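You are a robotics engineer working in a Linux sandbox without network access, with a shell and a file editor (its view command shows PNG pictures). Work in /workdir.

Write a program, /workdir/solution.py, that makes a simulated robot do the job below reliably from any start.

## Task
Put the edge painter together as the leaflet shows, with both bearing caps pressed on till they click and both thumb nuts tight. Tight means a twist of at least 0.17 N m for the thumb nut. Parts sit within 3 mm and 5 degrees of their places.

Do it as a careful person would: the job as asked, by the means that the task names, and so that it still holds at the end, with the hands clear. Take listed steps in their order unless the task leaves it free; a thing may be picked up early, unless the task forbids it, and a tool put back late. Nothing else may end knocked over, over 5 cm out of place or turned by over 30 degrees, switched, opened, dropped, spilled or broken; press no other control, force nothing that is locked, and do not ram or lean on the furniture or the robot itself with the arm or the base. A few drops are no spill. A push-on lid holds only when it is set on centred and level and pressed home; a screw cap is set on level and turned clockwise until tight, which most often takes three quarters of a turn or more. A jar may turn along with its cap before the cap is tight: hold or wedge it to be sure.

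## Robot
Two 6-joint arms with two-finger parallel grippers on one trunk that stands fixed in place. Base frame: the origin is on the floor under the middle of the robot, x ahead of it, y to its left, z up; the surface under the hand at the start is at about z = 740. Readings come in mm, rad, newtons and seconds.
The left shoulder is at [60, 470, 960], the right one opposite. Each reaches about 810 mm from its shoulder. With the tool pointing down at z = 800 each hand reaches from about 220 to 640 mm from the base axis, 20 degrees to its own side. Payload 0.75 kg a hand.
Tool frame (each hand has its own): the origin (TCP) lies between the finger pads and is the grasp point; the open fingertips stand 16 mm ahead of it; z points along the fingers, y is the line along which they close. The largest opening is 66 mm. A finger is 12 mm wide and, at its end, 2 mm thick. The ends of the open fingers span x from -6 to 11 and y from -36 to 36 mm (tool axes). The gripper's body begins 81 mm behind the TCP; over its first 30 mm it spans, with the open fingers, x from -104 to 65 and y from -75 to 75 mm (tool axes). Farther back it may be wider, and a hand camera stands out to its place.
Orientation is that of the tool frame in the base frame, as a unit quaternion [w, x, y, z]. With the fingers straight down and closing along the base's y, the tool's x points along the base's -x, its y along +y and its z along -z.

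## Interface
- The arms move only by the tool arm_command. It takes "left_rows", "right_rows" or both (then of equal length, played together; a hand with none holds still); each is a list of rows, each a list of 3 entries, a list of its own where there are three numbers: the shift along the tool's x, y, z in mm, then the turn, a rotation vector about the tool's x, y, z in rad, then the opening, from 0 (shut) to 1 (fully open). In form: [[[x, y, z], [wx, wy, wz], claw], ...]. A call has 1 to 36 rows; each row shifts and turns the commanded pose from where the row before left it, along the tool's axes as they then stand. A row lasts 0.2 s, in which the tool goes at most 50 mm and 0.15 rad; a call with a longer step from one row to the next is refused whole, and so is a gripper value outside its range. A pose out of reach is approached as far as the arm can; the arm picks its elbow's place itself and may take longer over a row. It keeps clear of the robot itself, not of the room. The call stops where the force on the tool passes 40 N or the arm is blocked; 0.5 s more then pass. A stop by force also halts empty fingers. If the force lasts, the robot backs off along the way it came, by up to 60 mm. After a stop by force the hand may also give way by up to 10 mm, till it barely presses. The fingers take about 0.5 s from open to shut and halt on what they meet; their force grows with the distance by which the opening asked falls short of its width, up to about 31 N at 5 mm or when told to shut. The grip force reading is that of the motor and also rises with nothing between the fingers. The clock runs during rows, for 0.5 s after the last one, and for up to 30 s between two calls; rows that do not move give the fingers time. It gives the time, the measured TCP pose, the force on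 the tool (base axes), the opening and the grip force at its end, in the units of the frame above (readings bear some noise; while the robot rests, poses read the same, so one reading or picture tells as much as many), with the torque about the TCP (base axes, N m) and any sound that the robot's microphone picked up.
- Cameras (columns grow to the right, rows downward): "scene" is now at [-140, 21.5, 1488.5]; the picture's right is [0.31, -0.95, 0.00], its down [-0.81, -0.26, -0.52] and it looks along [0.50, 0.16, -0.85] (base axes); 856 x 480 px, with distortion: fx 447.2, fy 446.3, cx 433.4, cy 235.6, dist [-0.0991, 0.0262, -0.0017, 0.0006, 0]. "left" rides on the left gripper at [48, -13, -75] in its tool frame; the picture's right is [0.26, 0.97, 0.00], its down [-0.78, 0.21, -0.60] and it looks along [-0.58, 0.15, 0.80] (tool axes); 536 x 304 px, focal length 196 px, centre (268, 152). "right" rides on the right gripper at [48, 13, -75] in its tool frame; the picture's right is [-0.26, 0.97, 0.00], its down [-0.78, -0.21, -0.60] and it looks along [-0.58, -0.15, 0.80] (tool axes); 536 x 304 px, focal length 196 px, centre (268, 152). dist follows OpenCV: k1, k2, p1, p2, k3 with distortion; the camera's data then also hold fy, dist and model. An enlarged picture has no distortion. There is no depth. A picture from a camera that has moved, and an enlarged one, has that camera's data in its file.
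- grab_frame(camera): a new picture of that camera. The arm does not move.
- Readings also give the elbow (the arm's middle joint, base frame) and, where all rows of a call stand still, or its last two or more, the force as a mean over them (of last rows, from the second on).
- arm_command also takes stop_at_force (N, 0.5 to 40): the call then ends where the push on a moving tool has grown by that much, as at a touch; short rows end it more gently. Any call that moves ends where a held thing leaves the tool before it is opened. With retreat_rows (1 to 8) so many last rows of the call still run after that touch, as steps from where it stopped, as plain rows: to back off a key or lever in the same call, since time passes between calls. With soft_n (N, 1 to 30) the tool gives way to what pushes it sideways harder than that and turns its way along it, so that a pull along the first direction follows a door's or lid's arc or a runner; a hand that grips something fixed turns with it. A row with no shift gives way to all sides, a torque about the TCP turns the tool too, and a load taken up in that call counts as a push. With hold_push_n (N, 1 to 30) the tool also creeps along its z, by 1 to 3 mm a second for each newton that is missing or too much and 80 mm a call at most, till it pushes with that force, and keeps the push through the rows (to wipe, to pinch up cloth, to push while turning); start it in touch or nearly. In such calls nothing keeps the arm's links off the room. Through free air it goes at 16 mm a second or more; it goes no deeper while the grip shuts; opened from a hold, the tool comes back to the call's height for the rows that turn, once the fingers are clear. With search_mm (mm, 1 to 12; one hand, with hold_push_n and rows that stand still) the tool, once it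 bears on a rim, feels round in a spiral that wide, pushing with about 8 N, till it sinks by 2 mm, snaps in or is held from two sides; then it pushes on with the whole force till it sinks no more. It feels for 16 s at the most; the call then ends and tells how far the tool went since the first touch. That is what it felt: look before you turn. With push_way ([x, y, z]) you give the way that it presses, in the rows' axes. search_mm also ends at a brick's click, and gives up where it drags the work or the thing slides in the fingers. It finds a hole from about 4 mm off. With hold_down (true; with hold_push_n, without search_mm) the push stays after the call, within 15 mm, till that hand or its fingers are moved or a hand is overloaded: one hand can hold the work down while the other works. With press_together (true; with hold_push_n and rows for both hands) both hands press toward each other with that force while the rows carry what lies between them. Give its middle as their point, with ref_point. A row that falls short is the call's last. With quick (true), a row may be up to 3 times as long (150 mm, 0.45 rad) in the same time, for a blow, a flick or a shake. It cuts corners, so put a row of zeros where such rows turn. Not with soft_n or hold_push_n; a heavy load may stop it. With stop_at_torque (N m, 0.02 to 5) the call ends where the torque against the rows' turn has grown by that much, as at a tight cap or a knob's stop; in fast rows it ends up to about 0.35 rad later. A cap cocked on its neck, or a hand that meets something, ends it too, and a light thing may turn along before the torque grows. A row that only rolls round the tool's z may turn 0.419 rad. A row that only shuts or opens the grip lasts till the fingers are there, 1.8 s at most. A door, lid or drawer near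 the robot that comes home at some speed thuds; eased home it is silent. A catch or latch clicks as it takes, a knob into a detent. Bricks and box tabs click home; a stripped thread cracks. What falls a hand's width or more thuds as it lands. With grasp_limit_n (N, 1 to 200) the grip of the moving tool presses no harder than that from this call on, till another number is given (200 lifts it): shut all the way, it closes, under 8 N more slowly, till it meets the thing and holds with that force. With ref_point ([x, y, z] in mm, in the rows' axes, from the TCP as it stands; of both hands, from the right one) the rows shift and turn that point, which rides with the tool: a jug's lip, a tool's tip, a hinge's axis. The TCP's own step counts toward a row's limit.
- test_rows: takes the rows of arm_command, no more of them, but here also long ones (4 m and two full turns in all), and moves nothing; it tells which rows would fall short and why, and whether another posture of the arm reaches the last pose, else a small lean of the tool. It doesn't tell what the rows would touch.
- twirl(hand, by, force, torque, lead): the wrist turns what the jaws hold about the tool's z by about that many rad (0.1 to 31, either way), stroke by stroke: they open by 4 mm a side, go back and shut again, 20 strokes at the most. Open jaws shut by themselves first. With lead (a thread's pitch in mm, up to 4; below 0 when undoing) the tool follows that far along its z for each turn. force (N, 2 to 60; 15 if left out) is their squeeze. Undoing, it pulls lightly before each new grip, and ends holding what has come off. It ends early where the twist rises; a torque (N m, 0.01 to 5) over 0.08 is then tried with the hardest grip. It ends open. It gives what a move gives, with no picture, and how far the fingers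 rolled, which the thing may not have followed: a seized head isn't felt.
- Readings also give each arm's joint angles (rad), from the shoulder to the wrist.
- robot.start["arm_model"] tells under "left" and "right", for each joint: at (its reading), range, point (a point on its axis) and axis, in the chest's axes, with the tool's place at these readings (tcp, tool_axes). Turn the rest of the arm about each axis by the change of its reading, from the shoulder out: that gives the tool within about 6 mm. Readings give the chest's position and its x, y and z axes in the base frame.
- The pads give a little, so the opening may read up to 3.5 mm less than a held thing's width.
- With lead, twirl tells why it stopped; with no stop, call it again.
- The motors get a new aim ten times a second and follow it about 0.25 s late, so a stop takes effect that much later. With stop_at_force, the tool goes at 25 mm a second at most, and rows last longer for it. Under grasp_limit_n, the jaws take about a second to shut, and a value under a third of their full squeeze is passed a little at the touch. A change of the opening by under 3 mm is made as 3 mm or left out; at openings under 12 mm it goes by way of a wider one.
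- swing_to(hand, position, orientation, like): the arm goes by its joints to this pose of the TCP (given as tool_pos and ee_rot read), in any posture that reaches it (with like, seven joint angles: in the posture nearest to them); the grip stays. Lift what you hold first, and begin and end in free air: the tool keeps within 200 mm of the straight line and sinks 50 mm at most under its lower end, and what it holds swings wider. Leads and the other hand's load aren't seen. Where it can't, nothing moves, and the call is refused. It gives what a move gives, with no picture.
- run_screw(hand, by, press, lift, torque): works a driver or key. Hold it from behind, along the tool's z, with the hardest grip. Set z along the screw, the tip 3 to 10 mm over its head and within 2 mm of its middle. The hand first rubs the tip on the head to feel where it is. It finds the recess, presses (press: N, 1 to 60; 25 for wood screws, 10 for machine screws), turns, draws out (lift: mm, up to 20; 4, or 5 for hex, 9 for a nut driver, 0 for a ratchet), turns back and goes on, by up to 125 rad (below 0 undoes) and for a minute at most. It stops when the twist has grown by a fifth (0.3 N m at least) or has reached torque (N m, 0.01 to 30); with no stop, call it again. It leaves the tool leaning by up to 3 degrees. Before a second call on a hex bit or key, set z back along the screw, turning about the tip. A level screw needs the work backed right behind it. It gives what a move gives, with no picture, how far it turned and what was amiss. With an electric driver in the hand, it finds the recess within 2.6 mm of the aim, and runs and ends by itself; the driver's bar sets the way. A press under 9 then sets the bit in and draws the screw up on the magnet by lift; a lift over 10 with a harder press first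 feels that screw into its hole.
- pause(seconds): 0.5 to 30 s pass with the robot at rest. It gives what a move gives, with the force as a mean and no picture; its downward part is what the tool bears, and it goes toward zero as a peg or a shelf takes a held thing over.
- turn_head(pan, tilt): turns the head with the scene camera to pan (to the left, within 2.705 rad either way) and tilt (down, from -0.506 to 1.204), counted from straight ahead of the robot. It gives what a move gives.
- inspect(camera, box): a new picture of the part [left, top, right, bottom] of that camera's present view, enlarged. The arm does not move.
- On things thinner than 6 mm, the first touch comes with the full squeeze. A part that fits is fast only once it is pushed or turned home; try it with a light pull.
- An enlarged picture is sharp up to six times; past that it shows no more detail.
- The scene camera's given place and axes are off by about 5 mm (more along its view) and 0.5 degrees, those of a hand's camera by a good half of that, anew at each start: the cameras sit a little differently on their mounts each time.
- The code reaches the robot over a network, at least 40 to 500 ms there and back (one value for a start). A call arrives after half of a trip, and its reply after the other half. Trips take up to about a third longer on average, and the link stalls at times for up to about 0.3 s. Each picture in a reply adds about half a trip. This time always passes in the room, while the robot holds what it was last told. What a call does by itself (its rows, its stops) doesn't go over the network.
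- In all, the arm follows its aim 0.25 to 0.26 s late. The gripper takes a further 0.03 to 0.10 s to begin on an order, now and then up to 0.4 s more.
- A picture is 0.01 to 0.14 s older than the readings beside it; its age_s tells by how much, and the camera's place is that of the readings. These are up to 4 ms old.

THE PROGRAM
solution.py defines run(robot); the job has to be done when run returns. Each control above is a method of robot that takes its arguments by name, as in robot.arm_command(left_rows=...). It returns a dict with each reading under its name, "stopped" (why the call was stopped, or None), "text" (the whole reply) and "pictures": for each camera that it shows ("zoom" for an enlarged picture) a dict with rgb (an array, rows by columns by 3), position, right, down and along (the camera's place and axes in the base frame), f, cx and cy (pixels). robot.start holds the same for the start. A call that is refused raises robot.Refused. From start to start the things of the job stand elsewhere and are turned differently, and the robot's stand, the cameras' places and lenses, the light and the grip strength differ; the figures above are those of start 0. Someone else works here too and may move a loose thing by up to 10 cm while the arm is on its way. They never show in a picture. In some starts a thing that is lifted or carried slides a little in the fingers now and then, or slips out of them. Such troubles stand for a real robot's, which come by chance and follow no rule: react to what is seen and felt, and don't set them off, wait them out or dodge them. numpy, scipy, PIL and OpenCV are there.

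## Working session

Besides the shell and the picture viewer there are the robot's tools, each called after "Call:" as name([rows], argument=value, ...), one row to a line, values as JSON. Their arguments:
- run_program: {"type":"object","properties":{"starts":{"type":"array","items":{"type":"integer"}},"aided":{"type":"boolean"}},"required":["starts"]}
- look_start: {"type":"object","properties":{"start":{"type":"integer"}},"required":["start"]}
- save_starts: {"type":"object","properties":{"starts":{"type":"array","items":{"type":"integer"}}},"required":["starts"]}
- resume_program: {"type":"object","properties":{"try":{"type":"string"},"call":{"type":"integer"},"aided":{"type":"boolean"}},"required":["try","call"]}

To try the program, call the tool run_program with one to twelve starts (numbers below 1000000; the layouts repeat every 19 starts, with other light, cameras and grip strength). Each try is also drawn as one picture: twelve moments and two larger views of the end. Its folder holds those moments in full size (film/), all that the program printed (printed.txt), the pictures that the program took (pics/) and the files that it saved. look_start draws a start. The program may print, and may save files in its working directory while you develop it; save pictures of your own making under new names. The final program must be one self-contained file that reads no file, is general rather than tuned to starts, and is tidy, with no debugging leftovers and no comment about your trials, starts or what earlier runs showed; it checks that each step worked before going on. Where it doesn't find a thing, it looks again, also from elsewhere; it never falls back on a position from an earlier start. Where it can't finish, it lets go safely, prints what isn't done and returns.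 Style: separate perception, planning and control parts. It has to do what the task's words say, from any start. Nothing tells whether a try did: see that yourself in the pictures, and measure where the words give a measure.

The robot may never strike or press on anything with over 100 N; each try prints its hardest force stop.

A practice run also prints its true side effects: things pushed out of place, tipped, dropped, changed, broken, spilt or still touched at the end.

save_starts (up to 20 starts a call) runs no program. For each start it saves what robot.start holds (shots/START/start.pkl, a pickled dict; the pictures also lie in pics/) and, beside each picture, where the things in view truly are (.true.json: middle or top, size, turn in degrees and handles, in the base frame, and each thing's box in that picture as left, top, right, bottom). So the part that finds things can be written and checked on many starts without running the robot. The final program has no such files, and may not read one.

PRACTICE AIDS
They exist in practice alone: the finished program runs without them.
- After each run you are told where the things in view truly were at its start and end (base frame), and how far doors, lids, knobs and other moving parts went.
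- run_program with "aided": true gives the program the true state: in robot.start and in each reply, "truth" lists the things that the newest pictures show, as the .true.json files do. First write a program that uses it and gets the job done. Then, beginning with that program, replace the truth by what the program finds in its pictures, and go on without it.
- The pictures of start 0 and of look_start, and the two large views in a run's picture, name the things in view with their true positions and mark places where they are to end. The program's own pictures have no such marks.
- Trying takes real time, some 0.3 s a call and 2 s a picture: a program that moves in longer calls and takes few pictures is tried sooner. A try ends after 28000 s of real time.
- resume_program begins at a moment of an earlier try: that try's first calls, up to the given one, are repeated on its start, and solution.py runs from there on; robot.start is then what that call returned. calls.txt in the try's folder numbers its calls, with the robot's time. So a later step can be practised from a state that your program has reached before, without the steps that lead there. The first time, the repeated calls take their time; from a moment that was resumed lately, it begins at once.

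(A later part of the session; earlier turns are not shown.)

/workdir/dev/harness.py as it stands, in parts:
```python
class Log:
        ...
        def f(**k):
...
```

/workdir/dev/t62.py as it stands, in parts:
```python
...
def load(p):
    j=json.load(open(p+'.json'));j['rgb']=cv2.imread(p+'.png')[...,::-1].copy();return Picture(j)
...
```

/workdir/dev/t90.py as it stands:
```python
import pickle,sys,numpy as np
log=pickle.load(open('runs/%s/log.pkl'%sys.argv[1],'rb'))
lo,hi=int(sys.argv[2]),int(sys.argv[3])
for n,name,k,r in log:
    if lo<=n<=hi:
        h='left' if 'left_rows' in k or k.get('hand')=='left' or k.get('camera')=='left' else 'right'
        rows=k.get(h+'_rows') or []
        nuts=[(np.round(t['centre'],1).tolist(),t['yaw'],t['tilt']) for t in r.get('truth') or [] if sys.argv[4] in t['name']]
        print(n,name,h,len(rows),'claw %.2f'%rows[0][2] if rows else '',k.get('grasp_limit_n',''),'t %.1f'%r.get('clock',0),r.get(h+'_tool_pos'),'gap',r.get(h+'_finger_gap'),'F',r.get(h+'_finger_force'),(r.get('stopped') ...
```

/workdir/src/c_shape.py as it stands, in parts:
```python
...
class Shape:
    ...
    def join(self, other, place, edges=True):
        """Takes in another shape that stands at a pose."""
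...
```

```bash
cd /workdir; cat > dev/t91.py <<'E'
import pickle,sys,glob,numpy as np
for d in sorted(glob.glob('runs/%s'%sys.argv[1])):
    log=pickle.load(open(d+'/log.pkl','rb'));print(d)
    out=[]
    for i,(n,name,k,r) in enumerate(log):
        if 'stop_at_torque' in k:
            h='left' if 'left_rows' in k else 'right'
            rows=k[h+'_rows'];st=r.get('stopped') or ''
            p=log[i-1][3]
            out.append('%s%d:%s%.2f(F%.0f)'%(h[0],len(rows),'T' if 'torque' in st else 'X' if st else '',r[h+'_wrist_torque'][2],r[h+'_finger_force']))
            if k['stop_at_torque']>0.2: out[-1]='!'+out[-1]
    print('  ',' '.join(out))
E
python3 dev/t91.py '062*'; python3 dev/t91.py '052*'
```

```text
runs/062_start155
   l36:0.06(F33) l36:0.06(F33) l36:0.07(F33) l36:0.06(F34) l36:0.04(F32) l36:0.06(F33) l36:0.01(F33) l11:T-0.20(F33) l11:T-0.15(F33) !l7:T-0.16(F34) l36:0.01(F33) l36:0.04(F33) l36:0.04(F33) l36:0.03(F33) l36:-0.01(F33) l36:0.05(F33) l31:-0.01(F33) l11:0.00(F33) l11:T-0.17(F33) l11:T-0.25(F33) !l7:T-0.18(F33)
runs/062_start157
   l36:0.06(F25) l36:0.04(F25) l36:0.06(F25) l36:0.07(F26) l36:0.03(F25) l36:0.02(F25) l11:0.00(F25) l11:0.04(F24) l11:0.03(F25) l11:0.05(F25) l23:X-0.02(F20) l11:X0.01(F20) !l7:T-0.02(F25) r36:0.07(F25) r36:0.04(F25) r36:0.04(F25) r36:0.06(F25) r36:0.02(F25) r36:0.06(F25) r36:0.05(F25) r11:T-0.06(F25) r11:T-0.11(F25) !r7:0.22(F25) !r7:0.24(F24)
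runs/062_start159
   r36:-0.01(F33) r36:0.05(F33) r36:0.07(F33) r36:-0.01(F33) r36:0.00(F34) r36:0.00(F33) r34:0.06(F33) r11:0.14(F33) r11:T-0.20(F33) r11:T-0.16(F32) !r7:T-0.22(F33) l36:0.01(F33) l36:0.03(F32) l36:0.04(F33) l36:0.05(F33) l36:0.07(F33) l36:0.05(F33) l22:0.04(F33) l11:0.04(F33) l11:0.14(F33) l11:T-0.22(F33) l11:T-0.11(F33) !l7:T-0.17(F33)
runs/062_start180
   l36:0.01(F30) l36:0.05(F29) l36:0.01(F30) l36:0.04(F30) l36:0.03(F30) l36:0.00(F30) l27:0.05(F30) l11:-0.04(F30) l11:0.26(F30) l11:T-0.15(F30) l11:T-0.16(F30) !l7:T-0.16(F30) l36:-0.02(F30) l36:0.02(F30) l36:0.02(F30) l36:0.01(F30) l36:0.03(F30) l36:0.00(F30) l36:0.06(F30) l36:T-0.18(F30) l11:T-0.08(F30) !l7:T-0.19(F30)
runs/062_start183
   l36:0.03(F23) l36:0.02(F22) l36:0.02(F23) l36:0.02(F23) l36:0.07(F23) l36:0.05(F23) l36:0.03(F23) l11:T-0.12(F23) l11:T-0.12(F22) !l7:0.23(F23) !l7:0.25(F24) l36:0.04(F23) l36:0.04(F23) l36:0.01(F23) l36:0.06(F22) l36:0.03(F23) l36:0.07(F23) l36:0.06(F23) l11:0.19(F23) l11:T-0.11(F23) l11:T-0.09(F22) !l7:0.07(F23) !l7:0.07(F23)
runs/062_start184
   l36:0.05(F34) l36:0.02(F33) l36:0.05(F33) l36:0.04(F33) l36:0.03(F33) l36:0.06(F33) l36:0.00(F33) l11:0.14(F33) l11:T-0.23(F32) l11:T-0.24(F33) !l7:T-0.17(F33) l36:0.05(F33) l36:0.05(F33) l36:0.01(F33) l36:0.07(F33) l36:0.03(F33) l28:0.02(F33) l11:0.05(F33) l11:0.03(F33) l11:0.07(F32) l11:0.04(F32) l11:0.17(F33) l11:T-0.12(F32) l11:T-0.23(F33) !l7:T-0.14(F33)
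runs/062_start185
   l36:0.04(F33) l36:0.04(F33) l36:0.04(F33) l36:0.01(F33) l36:0.05(F33) l36:0.00(F33) l32:0.04(F33) l11:0.06(F33) l11:T-0.20(F33) l11:T-0.21(F33) !l7:T-0.29(F33) r36:0.04(F33) r36:0.09(F33) r36:0.02(F33) r36:0.06(F33) r36:0.03(F33) r36:0.06(F33) r17:0.03(F33) r11:0.05(F33) r11:0.04(F33) r11:T-0.27(F34) r11:T-0.25(F33) !r7:T-0.19(F33)
runs/062_start77777
   l36:0.04(F33) l36:0.04(F33) l36:0.03(F33) l36:0.05(F33) l36:0.08(F33) l36:0.03(F33) l11:0.02(F33) l11:0.03(F33) l11:0.03(F33) l11:0.01(F33) l11:T-0.22(F33) l11:T-0.09(F33) !l7:T-0.11(F33) l36:-0.02(F33) l36:0.07(F33) l36:0.04(F33) l36:0.06(F33) l36:0.01(F33) l36:0.05(F33) l19:0.04(F33) l11:0.00(F33) l11:0.03(F33) l11:T-0.20(F33) l11:T-0.14(F33) !l7:T-0.13(F33)
runs/052_start153
   l36:-0.03(F33) l36:0.00(F33) l36:0.00(F33) l36:0.06(F33) l36:0.00(F33) l33:0.04(F33) l11:0.05(F33) l11:-0.01(F33) l11:0.02(F33) l11:0.05(F33) l11:T-0.20(F33) l11:T-0.12(F33) !l7:T-0.11(F32) l36:0.01(F33) l36:0.06(F33) l36:0.07(F33) l36:0.05(F33) l36:0.05(F33) l36:0.06(F33) l36:0.00(F34) l11:T-0.16(F33) l11:T-0.09(F33) !l7:T-0.17(F33)
runs/052_start154
   l36:0.00(F32) l36:0.04(F32) l36:0.04(F34) l36:0.06(F33) l36:0.03(F33) l36:0.03(F33) l26:0.04(F33) l11:0.04(F33) l11:0.14(F33) l14:T-0.12(F33) l11:T-0.16(F33) !l7:T-0.10(F33) l36:0.01(F33) l36:0.02(F33) l36:-0.02(F32) l36:0.02(F33) l36:0.03(F33) l36:0.03(F33) l11:0.04(F33) l11:0.01(F34) l11:0.00(F33) l11:0.02(F33) l11:T-0.18(F33) l11:T-0.13(F33) !l7:T-0.16(F33)
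runs/052_start155
   l36:0.02(F33) l36:0.00(F34) l36:0.03(F33) l36:0.04(F33) l36:0.03(F33) l36:0.05(F32) l36:0.04(F33) l15:T-0.20(F34) l11:T-0.24(F32) !l7:T-0.16(F33) l36:0.06(F33) l36:0.00(F33) l36:-0.02(F33) l36:0.05(F33) l36:0.05(F33) l36:0.06(F34) l11:0.01(F33) l11:0.00(F33) l11:-0.02(F33) l11:0.07(F33) l11:T-0.26(F33) l11:T-0.20(F33) !l7:T-0.20(F33)
runs/052_start156
   r36:0.03(F33) r36:0.04(F34) r36:-0.03(F33) r36:0.00(F33) r36:0.06(F33) r36:0.08(F33) r26:0.03(F33) r11:0.01(F33) r11:T-0.14(F33) r11:T-0.09(F33) !r7:T-0.20(F33) r36:0.06(F33) r36:0.03(F33) r36:0.00(F33) r36:0.04(F33) r36:0.05(F33) r36:0.06(F33) r36:0.02(F32) r18:T-0.13(F33) r11:T-0.11(F33) !r7:T-0.06(F33)
runs/052_start157
   
runs/052_start158
   r36:0.02(F31) r36:0.04(F31) r36:0.01(F31) r36:0.04(F31) r36:0.06(F31) r36:-0.01(F31) r36:0.03(F31) r25:T-0.12(F31) r11:T-0.12(F30) !r7:T-0.06(F31) l36:0.03(F31) l36:0.03(F31) l36:0.02(F31) l36:0.00(F30) l36:0.02(F31) l36:0.00(F31) l14:0.03(F31) l11:0.06(F31) l11:0.06(F31) l11:T-0.09(F31) l11:T-0.12(F31) !l7:0.30(F31) !l7:0.25(F31)
runs/052_start159
   r36:0.06(F33) r36:0.05(F33) r36:0.01(F33) r36:0.03(F33) r36:0.04(F33) r36:0.03(F33) r33:0.00(F33) r11:0.20(F33) r11:T-0.15(F33) r11:T-0.13(F33) !r7:T-0.18(F33) l36:0.04(F33) l36:0.03(F33) l36:0.02(F33) l36:0.00(F33) l36:0.02(F33) l36:0.05(F33) l23:0.04(F33) l11:0.08(F33) l11:0.18(F33) l11:T-0.23(F33) l11:T-0.23(F34) !l7:T-0.22(F33)
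runs/052_start160
   l36:0.02(F30) l36:0.04(F30) l36:0.04(F30) l36:0.00(F30) l36:0.03(F30) l36:0.03(F30) l36:0.00(F30) l11:T-0.22(F30) l11:T-0.21(F30) !l7:T-0.14(F30) r36:0.00(F30) r36:0.01(F30) r36:0.00(F30) r36:0.07(F30) r36:0.02(F30) r36:0.04(F30) r24:0.02(F30) r11:0.05(F30) r11:0.07(F30) r11:T-0.12(F31) r11:T-0.12(F30) !r7:T-0.15(F30)
runs/052_start161
   l36:0.00(F33) l36:0.06(F33) l36:0.07(F33) l36:0.04(F33) l36:0.01(F34) l36:0.03(F34) l25:0.00(F33) l11:0.03(F33) l11:T-0.16(F32) l11:T-0.21(F33) !l7:T-0.22(F33) l36:0.00(F33) l36:0.09(F33) l36:0.03(F33) l36:0.04(F33) l36:0.02(F33) l36:0.04(F34) l25:0.07(F33) l11:0.02(F33) l11:0.12(F33) l11:T-0.10(F33) l11:T-0.22(F33) !l7:T-0.15(F34)
runs/052_start201
   l36:0.04(F33) l36:0.03(F33) l36:0.02(F33) l36:0.01(F33) l36:0.01(F33) l36:0.06(F33) l36:-0.01(F33) l11:T-0.26(F32) l11:T-0.19(F33) !l7:T-0.11(F33) l36:0.03(F33) l36:0.02(F33) l36:0.02(F33) l36:0.06(F33) l36:0.01(F32) l36:0.02(F34) l29:0.04(F33) l11:0.02(F33) l11:T-0.12(F34) l11:T-0.18(F33) !l7:T-0.10(F33)
```

```bash
cd /workdir; sed -n 604,660p runs/062_start183/notes.txt | grep -vE "measured 0|look|lined" | cut -c1-170; sed -n 478,515p runs/062_start183/notes.txt | grep -vE "measured 0|look|lined" | cut -c1-170; grep -n "0\.2[0-9]" /workdir/dev/x*.py | head -20; ls dev
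```

```text
741   yaw ([393.0, 101.0], -97.0, [357.0, 74.0])
742 stroke 5.30 False -2.66 20.50
747 seated thumb nut [0.2 -0.9 -0.3 | -0.5 0.2 -0.8] 0.73 318
750 at nut [0.1 0.5 -0.8 | 0.4 -0.1 -1.0] 0.45 [2.2 -4.1 3.8 | 0.9 0.2 -0.5]
751   shut 20.60 23.40
751   yaw ([393.0, 100.0], -97.0, [56.0, 74.0])
752 stroke 1.50 False 1.14 20.60
757 seated thumb nut [0.2 -0.8 -0.2 | 1.3 -1.3 0.3] 0.74 266
768 settled [0.1 0.5 -2.0 | 0.2 0.3 -0.8]
769 at nut [-0.1 0.6 -2.0 | 0.2 0.3 -1.2] 0.02 [5.6 -2.4 0.2 | 0.1 0.1 0.3]
770   shut 20.70 22.40
770   yaw ([391.0, 100.0], -99.0, [338.0, 75.0])
771 EXTRA arm_command stopped in row 6 (left hand): the torque grew by the amount asked; the commanded pose is now the measured one {}
772 stroke 1.50 True 2.08 20.60
777 seated thumb nut [0.1 -1.0 0.5 | 1.5 -1.3 0.2] 0.74 316
779 at nut [0.4 0.6 0.2 | 0.5 0.8 0.3] 0.51 [3.5 1.5 -0.3 | 0.3 0.5 0.7]
780   shut 20.60 23.30
780   yaw ([391.0, 100.0], -99.0, [332.0, 74.0])
781 EXTRA arm_command stopped in row 3 (left hand): the torque grew by the amount asked; the commanded pose is now the measured one {}
782 stroke 1.50 True 2.58 20.60
787 seated thumb nut [0.0 -1.0 0.2 | 1.1 -1.3 0.5] 0.75 346
789 at nut [0.2 0.3 -0.3 | 0.6 0.6 0.3] 0.67 [1.4 1.7 -0.5 | 0.7 0.7 0.8]
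790   shut 20.60 22.90
790   yaw ([391.0, 100.0], -99.0, [332.0, 74.0])
791 firmed False 1.66 20.70
796 seated thumb nut [0.1 -1.0 -0.2 | 1.4 -1.3 0.2] 0.74 270
802 at nut [0.1 -0.3 1.2 | -0.2 -0.1 0.7] 0.45 [5.6 1.8 1.9 | 0.6 0.7 0.7]
803   shut 20.60 22.30
803   yaw ([390.0, 100.0], -100.0, [331.0, 74.0])
804 firmed False 1.67 20.80
808   final yaw ([389.0, 99.0], -101.0, [331.0, 75.0])
585 seated thumb nut [0.4 -0.2 -0.1 | 1.6 -1.2 1.2] 0.77 318
590 at nut [-0.6 -0.4 0.1 | 0.5 0.7 -1.9] 0.48 [1.8 -3.5 3.8 | 0.5 0.3 0.1]
591   shut 20.60 23.10
591   yaw ([397.0, 101.0], -95.0, [151.0])
592 EXTRA arm_command stopped in row 11 (left hand): the torque grew by the amount asked; the commanded pose is now the measured one {}
593 stroke 1.50 True 1.20 20.60
598 seated thumb nut [0.2 -0.0 -0.1 | 2.3 -1.0 0.5] 0.76 316
600 at nut [0.3 0.5 -2.7 | 0.7 1.0 0.6] 0.42 [4.4 -2.0 1.1 | 0.3 0.6 0.6]
601   shut 20.90 22.80
601   yaw ([396.0, 102.0], -94.0, [76.0])
602 EXTRA arm_command stopped in row 5 (left hand): the torque grew by the amount asked; the commanded pose is now the measured one {}
603 stroke 1.50 True 2.27 20.60
609 seated thumb nut [0.3 -0.0 -0.1 | 1.3 -1.8 0.3] 0.75 314
613 settled [0.4 -0.1 -0.7 | -0.1 -0.0 0.1]
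614 at nut [0.4 -0.2 -0.8 | -0.1 -0.0 0.1] 0.30 [3.5 0.5 3.7 | 0.2 0.2 1.2]
615   shut 20.90 22.60
615   yaw ([396.0, 102.0], -94.0, [75.0])
616 firmed False 1.66 20.70
621 seated thumb nut [0.2 -0.1 0.1 | 2.3 -0.9 0.7] 0.76 314
624 at nut [0.4 -0.2 1.3 | 0.2 0.3 0.4] 0.44 [3.8 0.7 1.0 | -0.2 -0.1 0.6]
625   shut 20.90 23.00
625   yaw ([396.0, 102.0], -94.0, [74.0])
626 firmed False 1.67 20.70
629   final yaw ([396.0, 102.0], -94.0, [74.0])
629 STATE thumb nut
base0.py
bundle.py
cams5.pkl
cams6.pkl
cams7.pkl
cams8.pkl
cp.py
e1.py
e2.py
e3.py
e4.py
e5.py
e6.py
grid.py
harness.py
kin0.py
lf.py
lg.py
lj.py
lq.py
lr.py
m1.py
m2.py
m3.py
nut.py
off.py
par.pkl
parts0.py
pics.py
rect.py
rp.py
show.py
slips.py
stitch.py
t1.py
t10.py
t11.py
t12.py
t13.py
t14.py
t15.py
t16.py
t17.py
t2.py
t20.py
t21.py
t22.py
t23.py
t24.py
t3.py
t30.py
t31.py
t4.py
t5.py
t6.py
t60.py
t61.py
t62.py
t63.py
t64.py
t65.py
t66.py
t7.py
t70.py
t71.py
t72.py
t73.py
t74.py
t8.py
t80.py
t81.py
t82.py
t9.py
t90.py
t91.py
tools.py
truth.py
ws.py
x1.py
x2.py
x3.py
x30.py
x31.py
x32.py
x33.py
x34.py
x40.py
x41.py
x47.py
x48.py
x49.py
x50.py
```

```bash
cd /workdir; python3 dev/t91.py '0[345]*' 2>/dev/null | grep -B1 -E "F(1[0-9]|2[0-6])\)" | sed -E 's/[lr]36:-?0\.0[0-9]\(F[0-9]+\) //g' | cut -c1-420; python3 dev/t91.py '0[3456]*' 2>/dev/null | grep -B1 ":X" | grep runs
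```

```text
runs/030_start14
   r36:T-0.10(F25) r11:T-0.17(F25) !r7:0.22(F25) !r7:0.15(F25) l36:T-0.10(F25) l11:T-0.06(F25) !l7:0.18(F25) !l7:T-0.05(F25)
--
runs/030_start16
   l36:T-0.11(F24) l11:T-0.17(F24) !l7:T-0.05(F24) l36:T-0.15(F24) l11:T-0.13(F24) !l7:0.20(F25) !l7:T-0.05(F24)
--
runs/032_start41
   l36:T-0.18(F27) l11:T-0.19(F26) !l7:T-0.18(F27) l36:T-0.17(F27) l11:T-0.22(F27) !l7:T-0.20(F26)
--
runs/032_start44
   r36:T-0.14(F24) r11:T-0.19(F24) !r7:T-0.11(F24) l36:T-0.20(F24) l11:T-0.18(F24) !l7:0.11(F24) !l7:T-0.07(F24)
--
runs/035_start48
   l36:T-0.08(F26) l11:T-0.14(F26) !l7:T-0.05(F26) l36:T-0.09(F26) l11:T-0.12(F26) !l7:0.12(F27) !l7:0.11(F26)
runs/035_start49
   l36:T-0.09(F27) l11:T-0.07(F27) !l7:0.15(F27) !l7:0.13(F26) l36:T-0.11(F26) l11:T-0.17(F27) !l7:0.24(F28) !l7:0.18(F27)
--
runs/035_start51
   r36:T-0.12(F24) r11:T-0.11(F24) !r7:T-0.13(F24) l36:T-0.12(F24) l11:T-0.11(F24) !l7:0.27(F24) !l7:T-0.10(F24)
--
runs/035_start53
   r36:T-0.17(F23) r11:T-0.20(F24) !r7:T-0.08(F24) l36:T-0.14(F24) l11:T-0.20(F24) !l7:T-0.07(F24)
--
runs/037_start59
   l36:T-0.07(F24) l11:T-0.10(F24) !l7:T-0.05(F24) l36:T-0.12(F24) l11:T-0.16(F24) !l7:0.25(F23) !l7:0.16(F24)
--
runs/037_start74
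   r36:T-0.07(F22) r11:T-0.17(F22) !r7:T-0.09(F22) l36:T-0.10(F22) l11:T-0.15(F22) !l7:0.18(F22) !l7:T-0.10(F22)
--
runs/040_start75
   l36:T-0.10(F26) l11:T-0.13(F26) !l7:T-0.05(F26) r36:T-0.13(F26) r11:T-0.11(F26) !r7:T-0.04(F26)
--
runs/040_start77
   l36:T-0.13(F23) l11:T-0.15(F23) !l7:0.21(F23) !l7:0.13(F23) l36:T-0.08(F23) l11:T-0.14(F23) !l7:0.08(F23) !l7:0.14(F23)
--
runs/040_start85
   l36:0.10(F26) l36:T-0.16(F26) l11:T-0.20(F26) !l7:T-0.11(F26) l36:T-0.18(F26) l11:T-0.07(F26) !l7:T-0.03(F26)
--
runs/041_start87
   l36:T-0.07(F27) l11:T-0.07(F27) !l7:0.13(F27) !l7:T-0.04(F27) l36:T-0.08(F27) l11:T-0.11(F27) !l7:T-0.03(F27)
runs/041_start88
   l36:X-0.04(F16) l36:T0.04(F24) l11:T-0.07(F24) !l7:0.05(F24) !l7:0.06(F24) l36:T-0.09(F24) l11:T-0.06(F24) !l7:0.21(F24) !l7:0.14(F24)
runs/041_start89
   r36:T-0.08(F23) r11:T-0.15(F23) !r7:T-0.06(F23) l36:T-0.09(F23) l11:T-0.18(F23) !l7:T-0.08(F24)
--
runs/041_start91
   r36:T-0.10(F21) r11:T-0.17(F20) !r7:T-0.09(F21) l36:T-0.14(F21) l11:T-0.12(F21) !l7:0.15(F21) !l7:0.21(F21)
--
runs/041_start97
   l36:T-0.05(F24) l11:T-0.12(F25) !l7:0.10(F24) !l7:T-0.06(F24) l36:T-0.13(F24) l11:T-0.10(F24) !l7:0.19(F24) !l7:0.21(F24)
runs/041_start88
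```

```bash
cd /workdir; awk '$1>=376 && $1<=450' runs/062_start77777/notes.txt | grep -vE "measured|sought" | cut -c1-200 | head -60; python3 dev/t90.py 062_start77777 376 450 "bearing cap" | grep -E "grab|inspect" | awk '{$2="";$3="";$4="";$5="";$6="";$7="";$8="";$9="";$10="";$11="";print}' | cut -c1-160 | uniq -f1 | head -40
```

```text
376 look left [0.0 -0.2 0.1 | 0.0 0.1 -0.0] sup 0.64 n 1653 fr56 de82 0.9s
376 seated bearing cap [-0.1 -0.3 0.5 | 0.1 0.1 -0.2] 0.81 276
376 STATE bearing cap
384 look right [-0.0 -0.1 -0.0 | 0.0 0.1 -0.0] sup 0.76 n 1093 cr78 ca36 0.9s
384 rest bearing cap 0.47 [0. 1. 0.]
384 TROUBLE the bearing cap is not where it was
387 STATE bearing cap
392    at seat bearing cap [-0.4 -0.5 -0.4 | 1.3 0.4 0.5] 0.62 0.00 False
392    guess bearing cap 12 [-7.33 75.16 18.  ] 0.86 74 0.47
392    guess bearing cap 12 [-7.51 75.26 18.  ] 0.76 112 0.39
392    guess bearing cap 12 [15.14 61.53 18.  ] 0.86 18 0.36
392    guess bearing cap 12 [-5.35 76.39 18.  ] 0.59 67 0.22
392    guess bearing cap 12 [ 47.89 157.34  17.  ] 0.61 194 0.38
392    guess bearing cap 12 [ 47.71 157.41  17.  ] 0.61 161 0.38
392    guess bearing cap 12 [ 43.98 158.31  18.  ] 0.58 159 0.31
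392    guess bearing cap 12 [ 45.96 158.55  18.  ] 0.56 197 0.29
392    guess bearing cap 12 [ 43.34 146.7   18.  ] 0.52 133 0.19
392    guess bearing cap 15 [-6.56 75.3  20.  ] 0.83 49 0.68
392    guess bearing cap 15 [-6.94 74.75 20.  ] 0.81 46 0.66
392    guess bearing cap 15 [-9.72 75.02 21.  ] 0.85 84 0.68
392    guess bearing cap 15 [-10.21  75.6   21.  ] 0.74 113 0.57
392    guess bearing cap 15 [-9.65 74.81 21.  ] 0.73 105 0.56
392    guess bearing cap 15 [-9.91 76.08 20.  ] 0.86 45 0.69
392    guess bearing cap 15 [-10.09  76.15  20.  ] 0.86 45 0.69
392    guess bearing cap 15 [-9.57 74.75 21.  ] 0.84 88 0.66
392    guess bearing cap 15 [-9.64 74.79 21.  ] 0.83 67 0.64
392    guess bearing cap 15 [-9.63 74.54 21.  ] 0.74 125 0.57
392    guess bearing cap 46 [-31.54  94.75  51.  ] 0.71 126 0.40
392    guess bearing cap 46 [-31.5   94.63  51.  ] 0.71 126 0.40
392    guess bearing cap 46 [-34.86  94.37  52.  ] 0.80 114 0.44
392    guess bearing cap 46 [-34.96  94.32  52.  ] 0.76 152 0.40
392    guess bearing cap 46 [-7.91 57.25 52.  ] 0.73 159 0.40
392    guess bearing cap 46 [-7.85 57.5  52.  ] 0.70 197 0.38
392    guess bearing cap 53 [-8.96 75.25 58.  ] 0.79 138 0.49
392    guess bearing cap 53 [-8.94 75.19 58.  ] 0.75 176 0.46
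392    guess bearing cap 53 [-9.68 75.14 59.  ] 0.78 138 0.45
392    guess bearing cap 53 [-10.39  74.54  59.  ] 0.76 138 0.44
392    guess bearing cap 53 [-9.73 75.02 59.  ] 0.76 176 0.43
392    guess bearing cap 53 [-10.33  74.47  59.  ] 0.76 176 0.44
392    guess bearing cap 0 [-163.55 -208.92    5.  ] 0.71 135 0.57
392    guess bearing cap 0 [-163.22 -208.45    5.  ] 0.63 135 0.50
392    guess bearing cap 0 [-163.79 -207.85    6.  ] 0.52 119 0.33
392    guess bearing cap 0 [-164.73 -208.88    6.  ] 0.51 114 0.31
392    guess bearing cap 0 [-163.69 -207.88    6.  ] 0.46 157 0.27
392    guess bearing cap 0 [-164.69 -208.92    6.  ] 0.46 152 0.27
392    guess bearing cap 0 [  26.62 -149.02    5.  ] 0.56 101 0.39
392    guess bearing cap 0 [  19.47 -170.21    5.  ] 0.57 112 0.35
392    guess bearing cap 0 [-225.65  180.92    5.  ] 0.57 72 0.43
392    guess bearing cap 0 [-225.65  181.11    5.  ] 0.58 72 0.44
392    guess bearing cap 0 [-225.52  177.46    6.  ] 0.61 104 0.44
392    guess bearing cap 0 [-225.64  198.1     6.  ] 0.64 100 0.47
392    guess bearing cap 0 [-225.51  177.45    6.  ] 0.52 142 0.35
392    guess bearing cap 0 [-225.69  201.64    6.  ] 0.54 140 0.38
392    guess bearing cap 0 [-225.69  228.97    5.  ] 0.59 72 0.45
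392    guess bearing cap 0 [-225.68  228.89    5.  ] 0.59 72 0.45
392    guess bearing cap 0 [-225.54  227.31    6.  ] 0.62 105 0.45
392    guess bearing cap 0 [-225.61  231.19    6.  ] 0.62 104 0.43
392    guess bearing cap 0 [-225.53  227.11    6.  ] 0.56 143 0.39
392    guess bearing cap 0 [-225.58  231.44    6.  ] 0.55 141 0.37
392    guess bearing cap 0 [-225.7   198.28    5.  ] 0.60 72 0.45
376           [([439.0, 124.0, 792.0], -154.0, 0), ([282.0, -189.0, 745.0], -32.0, 90)]
```

```bash
cd /workdir; cat src/f_world.py src/h_sight.py
```

```text
# ======================================================================== perception: what is where

class Trouble(Exception):
    """A step did not work."""


class Thing:
    """One part. It is loose on the table, in a hand, seated on the frame at the pose seat, or lost and without a pose."""

    def __init__(self, kind):
        self.kind, self.pose, self.covariance, self.former = kind, None, None, None
        self.seat, self.held, self.clicked, self.done = None, False, False, False
        self.seen, self.examined = False, False
        self.empty_places, self.failures, self.last_trouble = [], 0, None

    def put(self, place, millimetres, degrees):
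        """Notes that it stands at a pose, as surely as the figures say."""
        self.pose, self.covariance = place, spread((millimetres, millimetres, 0.1), (0.1, 0.1, degrees))

    def likeliest(self, place):
        """Of the poses that look like this one, that which is turned least from how it last stood."""
        last = next(known for known in (self.pose, self.former, place) if known is not None)
        return min((place @ twin for twin in self.kind.twins), key=lambda option: norm(offset(option, last)[3:]))

    def lose(self):
        self.former, self.pose = self.pose, None

    def unseat(self, place):
        """Counts it as loose at about this pose, or as lost if there is none."""
        self.seat, self.done, self.pose, self.covariance = None, False, place, spread(1.5, 2.5)

    def miss(self):
        """Counts it as lost, and its place as one where a look from afar is not to be trusted."""
        self.empty_places.append(self.pose[:3, 3])
        self.lose()

    @property
    def loose(self):
        return self.pose is not None and self.seat is None and not self.held


class World:
    """The workplace: the mat, the parts, and the room that they leave."""
    TABLE = 740.0
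    NEAR_EDGE = -220.0  # where the table ends, from the mat's middle
    ABOVE_ALL = TABLE + 92
    LEAFLET_LINES = (170, 182, 194, 206, 218)  # how far behind the mat's middle the leaflets may stand, the wariest guess first

    def __init__(self):
        self.mat, self.leaflet_line, self.sounds = None, self.LEAFLET_LINES[0], ""
        self.frame, self.cradle, self.roller = Thing(FRAME), Thing(CRADLE), Thing(ROLLER)
        self.deck, self.trough, self.wiper = Thing(DECK), Thing(TROUGH), Thing(WIPER)
        self.caps, self.nuts = [Thing(CAP), Thing(CAP)], [Thing(NUT), Thing(NUT)]
        self.things = [self.frame, self.cradle, self.roller, self.deck, self.trough, self.wiper, *self.nuts, *self.caps]

    def assembly(self, without=None):
        """The frame with what is seated on it, as one shape."""
        shape = Shape(FRAME.shape.spacing).join(FRAME.shape, np.eye(4))
        for thing in self.things:
            if thing.seat is not None and thing is not without:
                shape.join(thing.kind.shape, thing.seat)
        return shape

    def open_seats(self, kind):
        """The poses on the frame that a thing of this kind may still take."""
        taken = [thing.seat[:3, 3] for thing in self.things if thing.kind is kind and thing.seat is not None]
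        spins = [np.eye(4)] if kind.axle is None else [turn(kind.axle, k * np.pi / 24) for k in range(-6, 7)]
        carrier = shift(self.trough.seat[0, 3] if kind is WIPER and self.trough.seat is not None else 0)
        seats = [seat for seat in SEATS[kind] if all(norm(seat[:2, 3] - other[:2]) > 5 for other in taken)]
        return np.array([carrier @ seat @ twin @ spin for seat in seats for twin in kind.twins if twin[2, 2] > 0 for spin in spins])

    def heard(self, sound):
        """Whether the microphone has picked up a sound since this was last asked."""
        there, self.sounds = sound in self.sounds, self.sounds.replace(sound, "")
        return there

    def lost(self):
        return [thing for thing in self.things if thing.pose is None and thing.seat is None]

    def standing(self, without=None):
        """The things that stand on the table, each with its shape."""
        return [(thing, self.assembly(without) if thing is self.frame else thing.kind.shape)
                for thing in self.things if thing.loose and thing is not without]

    def room(self, points):
        """How far each point keeps from the table, the robot's base plate, the leaflets and the neighbours' work."""
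        x, y, z = np.moveaxis(apply(inv(self.mat), points), -1, 0)
        plate = np.maximum(points[..., 0] - 195, points[..., 2] - 850)
        return np.minimum.reduce([z, plate, 0.8 * (self.leaflet_line + 0.72 * z - x), np.maximum(302 - y, z - 32),
                                  np.maximum(y + 351, z - 35), np.maximum(y + 395, z - 62)])

    def clearance(self, shape, place, standing):
        """The room that a shape at a pose has among the standing things."""
        return min([shape.clearance(other, inv(place) @ thing.pose) for thing, other in standing], default=np.inf)


def zoom_box(picture, points, most):
    """A box of the picture's own proportions round points that are given in the camera's axes."""
    pixels = picture.project(points).clip(0, picture.size)
    low, high = pixels.min(0), pixels.max(0)
    size = picture.size * np.clip(((high - low) / picture.size).max(), 1 / most, 0.6)
    corner = ((low + high - size) / 2).clip(0, picture.size - size)
    return [int(v) for v in (*corner, *(corner + size))]


class Sight:
    """Takes pictures and keeps the world up to date. Each look through a hand's camera also corrects that arm's calibration."""
    FOUND, GOOD, SURE, CLEAR = 0.45, 0.6, 0.64, 0.75

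    def __init__(self, robot, world):
        self.robot, self.world = robot, world
        self.scene_camera = None
        self.pictures, self.camera, self.bodies = None, None, None

    def _whole(self, camera):
        return Picture(self.robot.grab_frame(camera=camera)["pictures"][camera])

    def _enlarged(self, camera, whole, points):
        zoom = Picture(self.robot.inspect(camera=camera, box=zoom_box(whole, points, 4))["pictures"]["zoom"])
        zoom.drift = inv(whole.camera) @ zoom.camera
        return zoom

    def _find_mat(self, whole, plate):
        """Finds the mat, and with it the scene camera's true pose."""
        mounting, loose = spread((5, 5, 7), 0.5, whole.camera), spread((12, 12, 0.1), (0.05, 0.05, 1.5))
        camera, outline = Body(None, whole.camera, mounting), Body(MAT_OUTLINE, find_mat(whole), loose)
        fit([whole], camera, [outline, plate], (4.0, 2.5, 1.5))
        zoom = self._enlarged("scene", whole, apply(inv(camera.pose) @ outline.pose, corners((-200, -370, 0), (200, 330, 30))))
        fits = [(Body(None, camera.pose, mounting), Body(MAT, outline.pose @ shift(x), loose)) for x in range(-16, 25, 8)]
        for camera, mat in fits:
            camera.prior = whole.camera
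            fit([whole, zoom], camera, [mat, plate], (3.0, 1.8, 1.1))
        camera, mat = max(fits, key=lambda pair: pair[1].support)
        note("mat", mat.pose[:2, 3], mat.support)
        if mat.support < 0.55:
            raise Trouble("the mat is not to be seen")
        self.world.mat, self.scene_camera = mat.pose, camera.pose
        return zoom

    def survey(self):
        """Looks over the workplace with the scene camera: checks the things that are known, and seeks the lost ones."""
        world, whole, plate = self.world, self._whole("scene"), Body(PLATE, np.eye(4), shown=False)
        if world.mat is None:
            zoom = self._find_mat(whole, plate)
        else:
            zoom = self._enlarged("scene", whole, apply(inv(self.scene_camera) @ world.mat, corners((-200, -370, 0), (200, 330, 30))))
        standing = world.standing()
        camera = Body(None, self.scene_camera, spread(1, 0.1))
        bodies = [Body(shape, thing.pose, thing.covariance + spread((1, 1, 0), (0, 0, 1))) for thing, shape in standing]
        fit([zoom], camera, [Body(MAT, world.mat), plate] + bodies, (3.0, 1.8, 1.1))
        for (thing, _), body in zip(standing, bodies):
            if body.count >= 25 and body.support < 0.5:
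                note("survey misses", thing.kind.name, body.support, body.count)
                thing.lose()
        self._seek(zoom, Body(None, camera.pose), [plate], True)

    def _seek(self, picture, camera, hiders, wary):
        """Seeks the lost things in a picture; if wary, not where a closer look has found nothing."""
        world = self.world
        lost = world.lost()
        if not lost:
            return
        finder = Finder(picture, camera, world, hiders + [Body(shape, thing.pose) for thing, shape in world.standing()])
        for thing in lost:
            if thing is world.cradle and world.roller in lost:
                place = finder.take(FULL_CRADLE)
                if place is not None:
                    thing.put(place, 2, 3)
                    world.roller.put(place @ IN_CRADLE, 2, 3)
            if thing is world.frame:
                self._seek_frame(finder)
            elif thing.pose is None:
                self._seek_part(finder, thing, thing.empty_places if wary else ())
            thing.examined = thing.pose is not None and self._plain(thing)
            note("found", thing.kind.name, thing.pose is not None and thing.pose[:3, 3], thing.pose is not None and thing.pose[2, :3])

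    def _plain(self, thing):
        """Whether a find needs no closer look: it stands upright, is no cap, and can't be a drawing on the leaflet."""
        depth = (inv(self.world.mat) @ thing.pose)[0, 3]
        return thing.kind is not CAP and thing.pose[2, 2] > 0.9 and depth < World.LEAFLET_LINES[0]

    def _seek_part(self, finder, thing, shunned):
        """Seeks a thing on the table. After trouble with it, it may also have come to lie on its seat or on the frame."""
        frame = self.world.frame.pose if thing.failures else None
        seatable = frame is not None and (thing.kind is not WIPER or self.world.trough.done)
        if seatable:
            thing.seat = finder.taken_seat(thing.kind, frame)
        place = finder.take(thing.kind, shunned, frame) if thing.seat is None else None
        if place is not None:
            thing.put(thing.likeliest(place), 2, 4)
        elif seatable and thing.seat is None and thing.failures % 3 == 1:
            thing.seat = finder.taken_seat(thing.kind, frame, askew=True)

    def _seek_frame(self, finder):
        """Seeks the frame with all that is seated on it."""
        frame = self.world.frame
        colours = [thing.kind.colour for thing in self.world.things if thing is frame or thing.seat is not None]
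        headings = FRAME.twins[:1] if len(colours) > 1 else FRAME.twins
        place = finder.take(Kind(FRAME.name, self.world.assembly(), colours, FRAME.rests, twins=headings))
        if place is not None:
            frame.put(frame.likeliest(place), 2, 4)

    def seek_nearby(self):
        """Seeks the lost things in the last look."""
        for picture in self.pictures[::-1]:
            self._seek(picture, Body(self.camera.shape, self.camera.pose), [], False)

    def _shoot(self, arm, focus):
        """A whole picture and an enlarged one of the focus, points in the tool's axes."""
        whole = self._whole(arm.hand)
        arm.note_camera(whole.camera)
        return [whole, self._enlarged(arm.hand, whole, apply(inv(arm.mount), focus))]

    def find_mount(self, arm):
        """Refines the camera's place on the hand from the edges of the fingers."""
        pictures = self._shoot(arm, corners((-5, -arm.gap / 2 - 6, -5), (12, arm.gap / 2 + 6, 20)))
        camera, fingers = Body(None, arm.mount, arm.mount_covariance), Body(Shape(1.5), np.eye(4))
        fingers.shape.samples = Gripper.shape(arm.gap).samples
        wide_fit(pictures, camera, [fingers], camera, 1000)
        note("mount", arm.hand, fingers.support, offset(camera.pose, arm.given_mount))
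        if fingers.support > self.FOUND:
            arm.mount, arm.mount_covariance = camera.pose, camera.covariance

    @staticmethod
    def _hand(arm, loaded):
        hand = Shape(1).join(Gripper.shape(arm.gap), inv(arm.mount), False)
        return hand.join(arm.load.kind.shape, inv(arm.mount) @ arm.hold, False) if loaded else hand

    def look(self, arm, focus, unsure=None):
        """Looks at the focus, points in the room, and tells each standing thing whether it was seen.

        A seated thing that is unsure has no say in where the frame stands.
        """
        world, pictures = self.world, self._shoot(arm, apply(inv(arm.tool()), focus))
        standing, hand, fits = world.standing(unsure), self._hand(arm, arm.load is not None), []
        for doubt in (0, 1, 4):
            arm.calibration.doubt(doubt)
            camera = Body(hand, *arm.calibration.camera(arm.q, arm.mount))
            things = {thing: Body(shape, thing.pose, thing.covariance) for thing, shape in standing}
            if unsure:
                things[unsure] = Body(unsure.kind.shape, world.frame.pose @ unsure.seat, shown=False)
            bodies = [Body(MAT, world.mat), *things.values()]
            if doubt or np.trace(camera.covariance[:3, :3]) > 3.0 ** 2:
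                wide_fit(pictures, camera, bodies, camera)
            else:
                fit(pictures[:1], camera, bodies, (4.0, 2.5, 1.6))
                fit(pictures, camera, bodies, (3.0, 1.8, 1.1))
            leap = norm(offset(camera.pose, camera.prior)[:3]) * (doubt > 0 and arm.calibrated)
            fits.append((max(camera.support, bodies[0].support * (bodies[0].count > 120)) - 0.008 * leap, camera, things))
            if fits[-1][0] > self.GOOD:
                break
        quality, camera, self.bodies = max(fits, key=lambda option: option[0])
        self.pictures, self.camera = pictures, camera
        if quality < self.FOUND or camera.count < 60:
            raise Trouble("the %s camera's view makes no sense" % arm.hand)
        arm.calibration.learn(arm.q, arm.mount, camera)
        for thing, body in self.bodies.items():
            self._adopt(thing, body)

    def _adopt(self, thing, body):
        thing.seen = body.count >= 20 and body.support > self.FOUND
        if thing.seen:
            thing.pose, thing.covariance = body.pose, body.covariance + spread((0.2, 0.2, 0.03), (0.03, 0.03, 0.15))

    def _others(self, thing):
        return [Body(body.shape, body.pose, shown=False) for other, body in self.bodies.items() if other is not thing]

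    def _measure(self, thing, body, camera, wider, widest, enough=SURE):
        """Fits a body to the last look, first finely and then with wider spreads. A wider fit has to be clearly better."""
        pictures, others = self.pictures[::-1], self._others(thing)
        near, far = Body(body.shape, body.pose, wider), Body(body.shape, body.pose, widest)
        fit(pictures, camera, [body] + others, (1.5, 1.1))
        fit(pictures, camera, [near] + others, (3.0, 1.8, 1.1))
        best = near if near.support > body.support + 0.05 else body
        if best.support < enough:
            wide_fit(pictures, camera, [far] + others, far, 4000)
        note("   measured", body.support, near.support, far.support)
        return far if far.support > max(best.support + 0.08, self.SURE) else best

    def look_at(self, arm, thing):
        """Looks at a standing thing, also if it has shifted a little. If it is not there, it is lost."""
        self.look(arm, thing.kind.box(thing.pose, 8))
        self.confirm(thing)

    def confirm(self, thing):
        """Makes sure that the last look showed a standing thing, and seeks it nearby if its edges were not clear."""
        body = self.bodies[thing]
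        if body.support < self.CLEAR:
            again = Body(body.shape, body.prior, np.linalg.inv(body.information))
            other = self._measure(thing, again, Body(self.camera.shape, self.camera.pose),
                                  spread((2, 2, 0.1), (0.1, 0.1, 4)), spread((7, 7, 0.1), (0.1, 0.1, 10)))
            if other.support > body.support + 0.04:
                note("sought", thing.kind.name, offset(other.pose, body.pose), body.support, other.support, other.count)
                body = self.bodies[thing] = other
                self._adopt(thing, body)
        if body.support < 0.5 or not thing.seen:
            thing.miss()
            raise Trouble("the %s is not where it was" % thing.kind.name)

    def watch_load(self, arm, lifted=True):
        """Looks at the thing in the hand and at what is round it, and measures how it is held."""
        thing = arm.load
        self.look(arm, thing.kind.box(arm.tool() @ arm.hold, 12))
        tool = self.camera.pose @ inv(arm.mount)
        if lifted:
            spreads = spread(0.15, 0.4), spread((1.0, 0.4, 1.0), (1.0, 2.0, 1.0), tool), spread((4, 1, 4), (3, 8, 3), tool)
        else:
            spreads = spread((1, 1, 0.12), 0.7), spread((1.5, 1.5, 0.2), 1.0), spread((3, 3, 1.5), 2.5)
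        body = Body(thing.kind.shape, tool @ arm.hold, spreads[0])
        body = self._measure(thing, body, Body(self._hand(arm, False), self.camera.pose), *spreads[1:])
        note("hold", thing.kind.name, offset(inv(tool) @ body.pose, arm.hold), body.support, body.count)
        if body.support < self.FOUND:
            raise Trouble("it is not to be seen how the %s is held" % thing.kind.name)
        arm.hold = inv(tool) @ body.pose

    def seat_error(self, arm, thing):
        """Looks at a thing that should be on its seat. Gives its measured pose on the frame, or None if it isn't seen."""
        frame = self.world.frame
        self.look(arm, thing.kind.box(frame.pose @ thing.seat, 10), thing)
        self.confirm(frame)
        body = Body(thing.kind.shape, frame.pose @ thing.seat, spread(0.8, 1.5))
        body = self._measure(thing, body, Body(self.camera.shape, self.camera.pose), spread(1.5, 2.5), spread(5, 10), 0.78)
        note("seated", thing.kind.name, offset(inv(frame.pose) @ body.pose, thing.seat), body.support, body.count)
        return inv(frame.pose) @ body.pose if body.support > 0.55 and body.count >= 20 else None

    def rest_of(self, arm, thing):
        """Looks closely at a thing to tell on which side it lies."""
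        self.look(arm, thing.kind.box(thing.pose, 14))
        finder = Finder(self.pictures[1], Body(self.camera.shape, self.camera.pose), self.world, self._others(thing))
        foot = np.r_[thing.pose[:2, 3], apply(thing.pose, thing.kind.shape.skin)[:, 2].min()]
        body, score = max(finder.fits(thing.kind, foot), key=lambda pair: pair[1], default=(None, 0))
        note("rest", thing.kind.name, score, body and body.pose[2, :3])
        if score > 0.55:
            body.pose = thing.likeliest(body.pose)
            self._adopt(thing, body)
            self.bodies[thing] = body
        self.confirm(thing)

    def hole_shade(self, place):
        """How bright the holes of a cap at this pose are against their face in the last look; None if that is not in view."""
        zoom = self.pictures[1]
        view = inv(self.camera.pose @ zoom.drift) @ place
        if -unit(inv(view)[:3, 3])[2] < 0.35:
            return None
        patch = grid((-1.2, -1.2), (1.2, 1.2), 0.4).reshape(-1, 3)
        light = [zoom.sample(zoom.rgb, zoom.project(apply(view, patch + (x, 0, -6)))[None]).mean() + 3 for x in (-9, 9, -3, 3)]
        note("holes", np.array(light), -unit(inv(view)[:3, 3])[2], max(light[:2]) / min(light[2:]))
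        return max(light[:2]) / min(light[2:])
```

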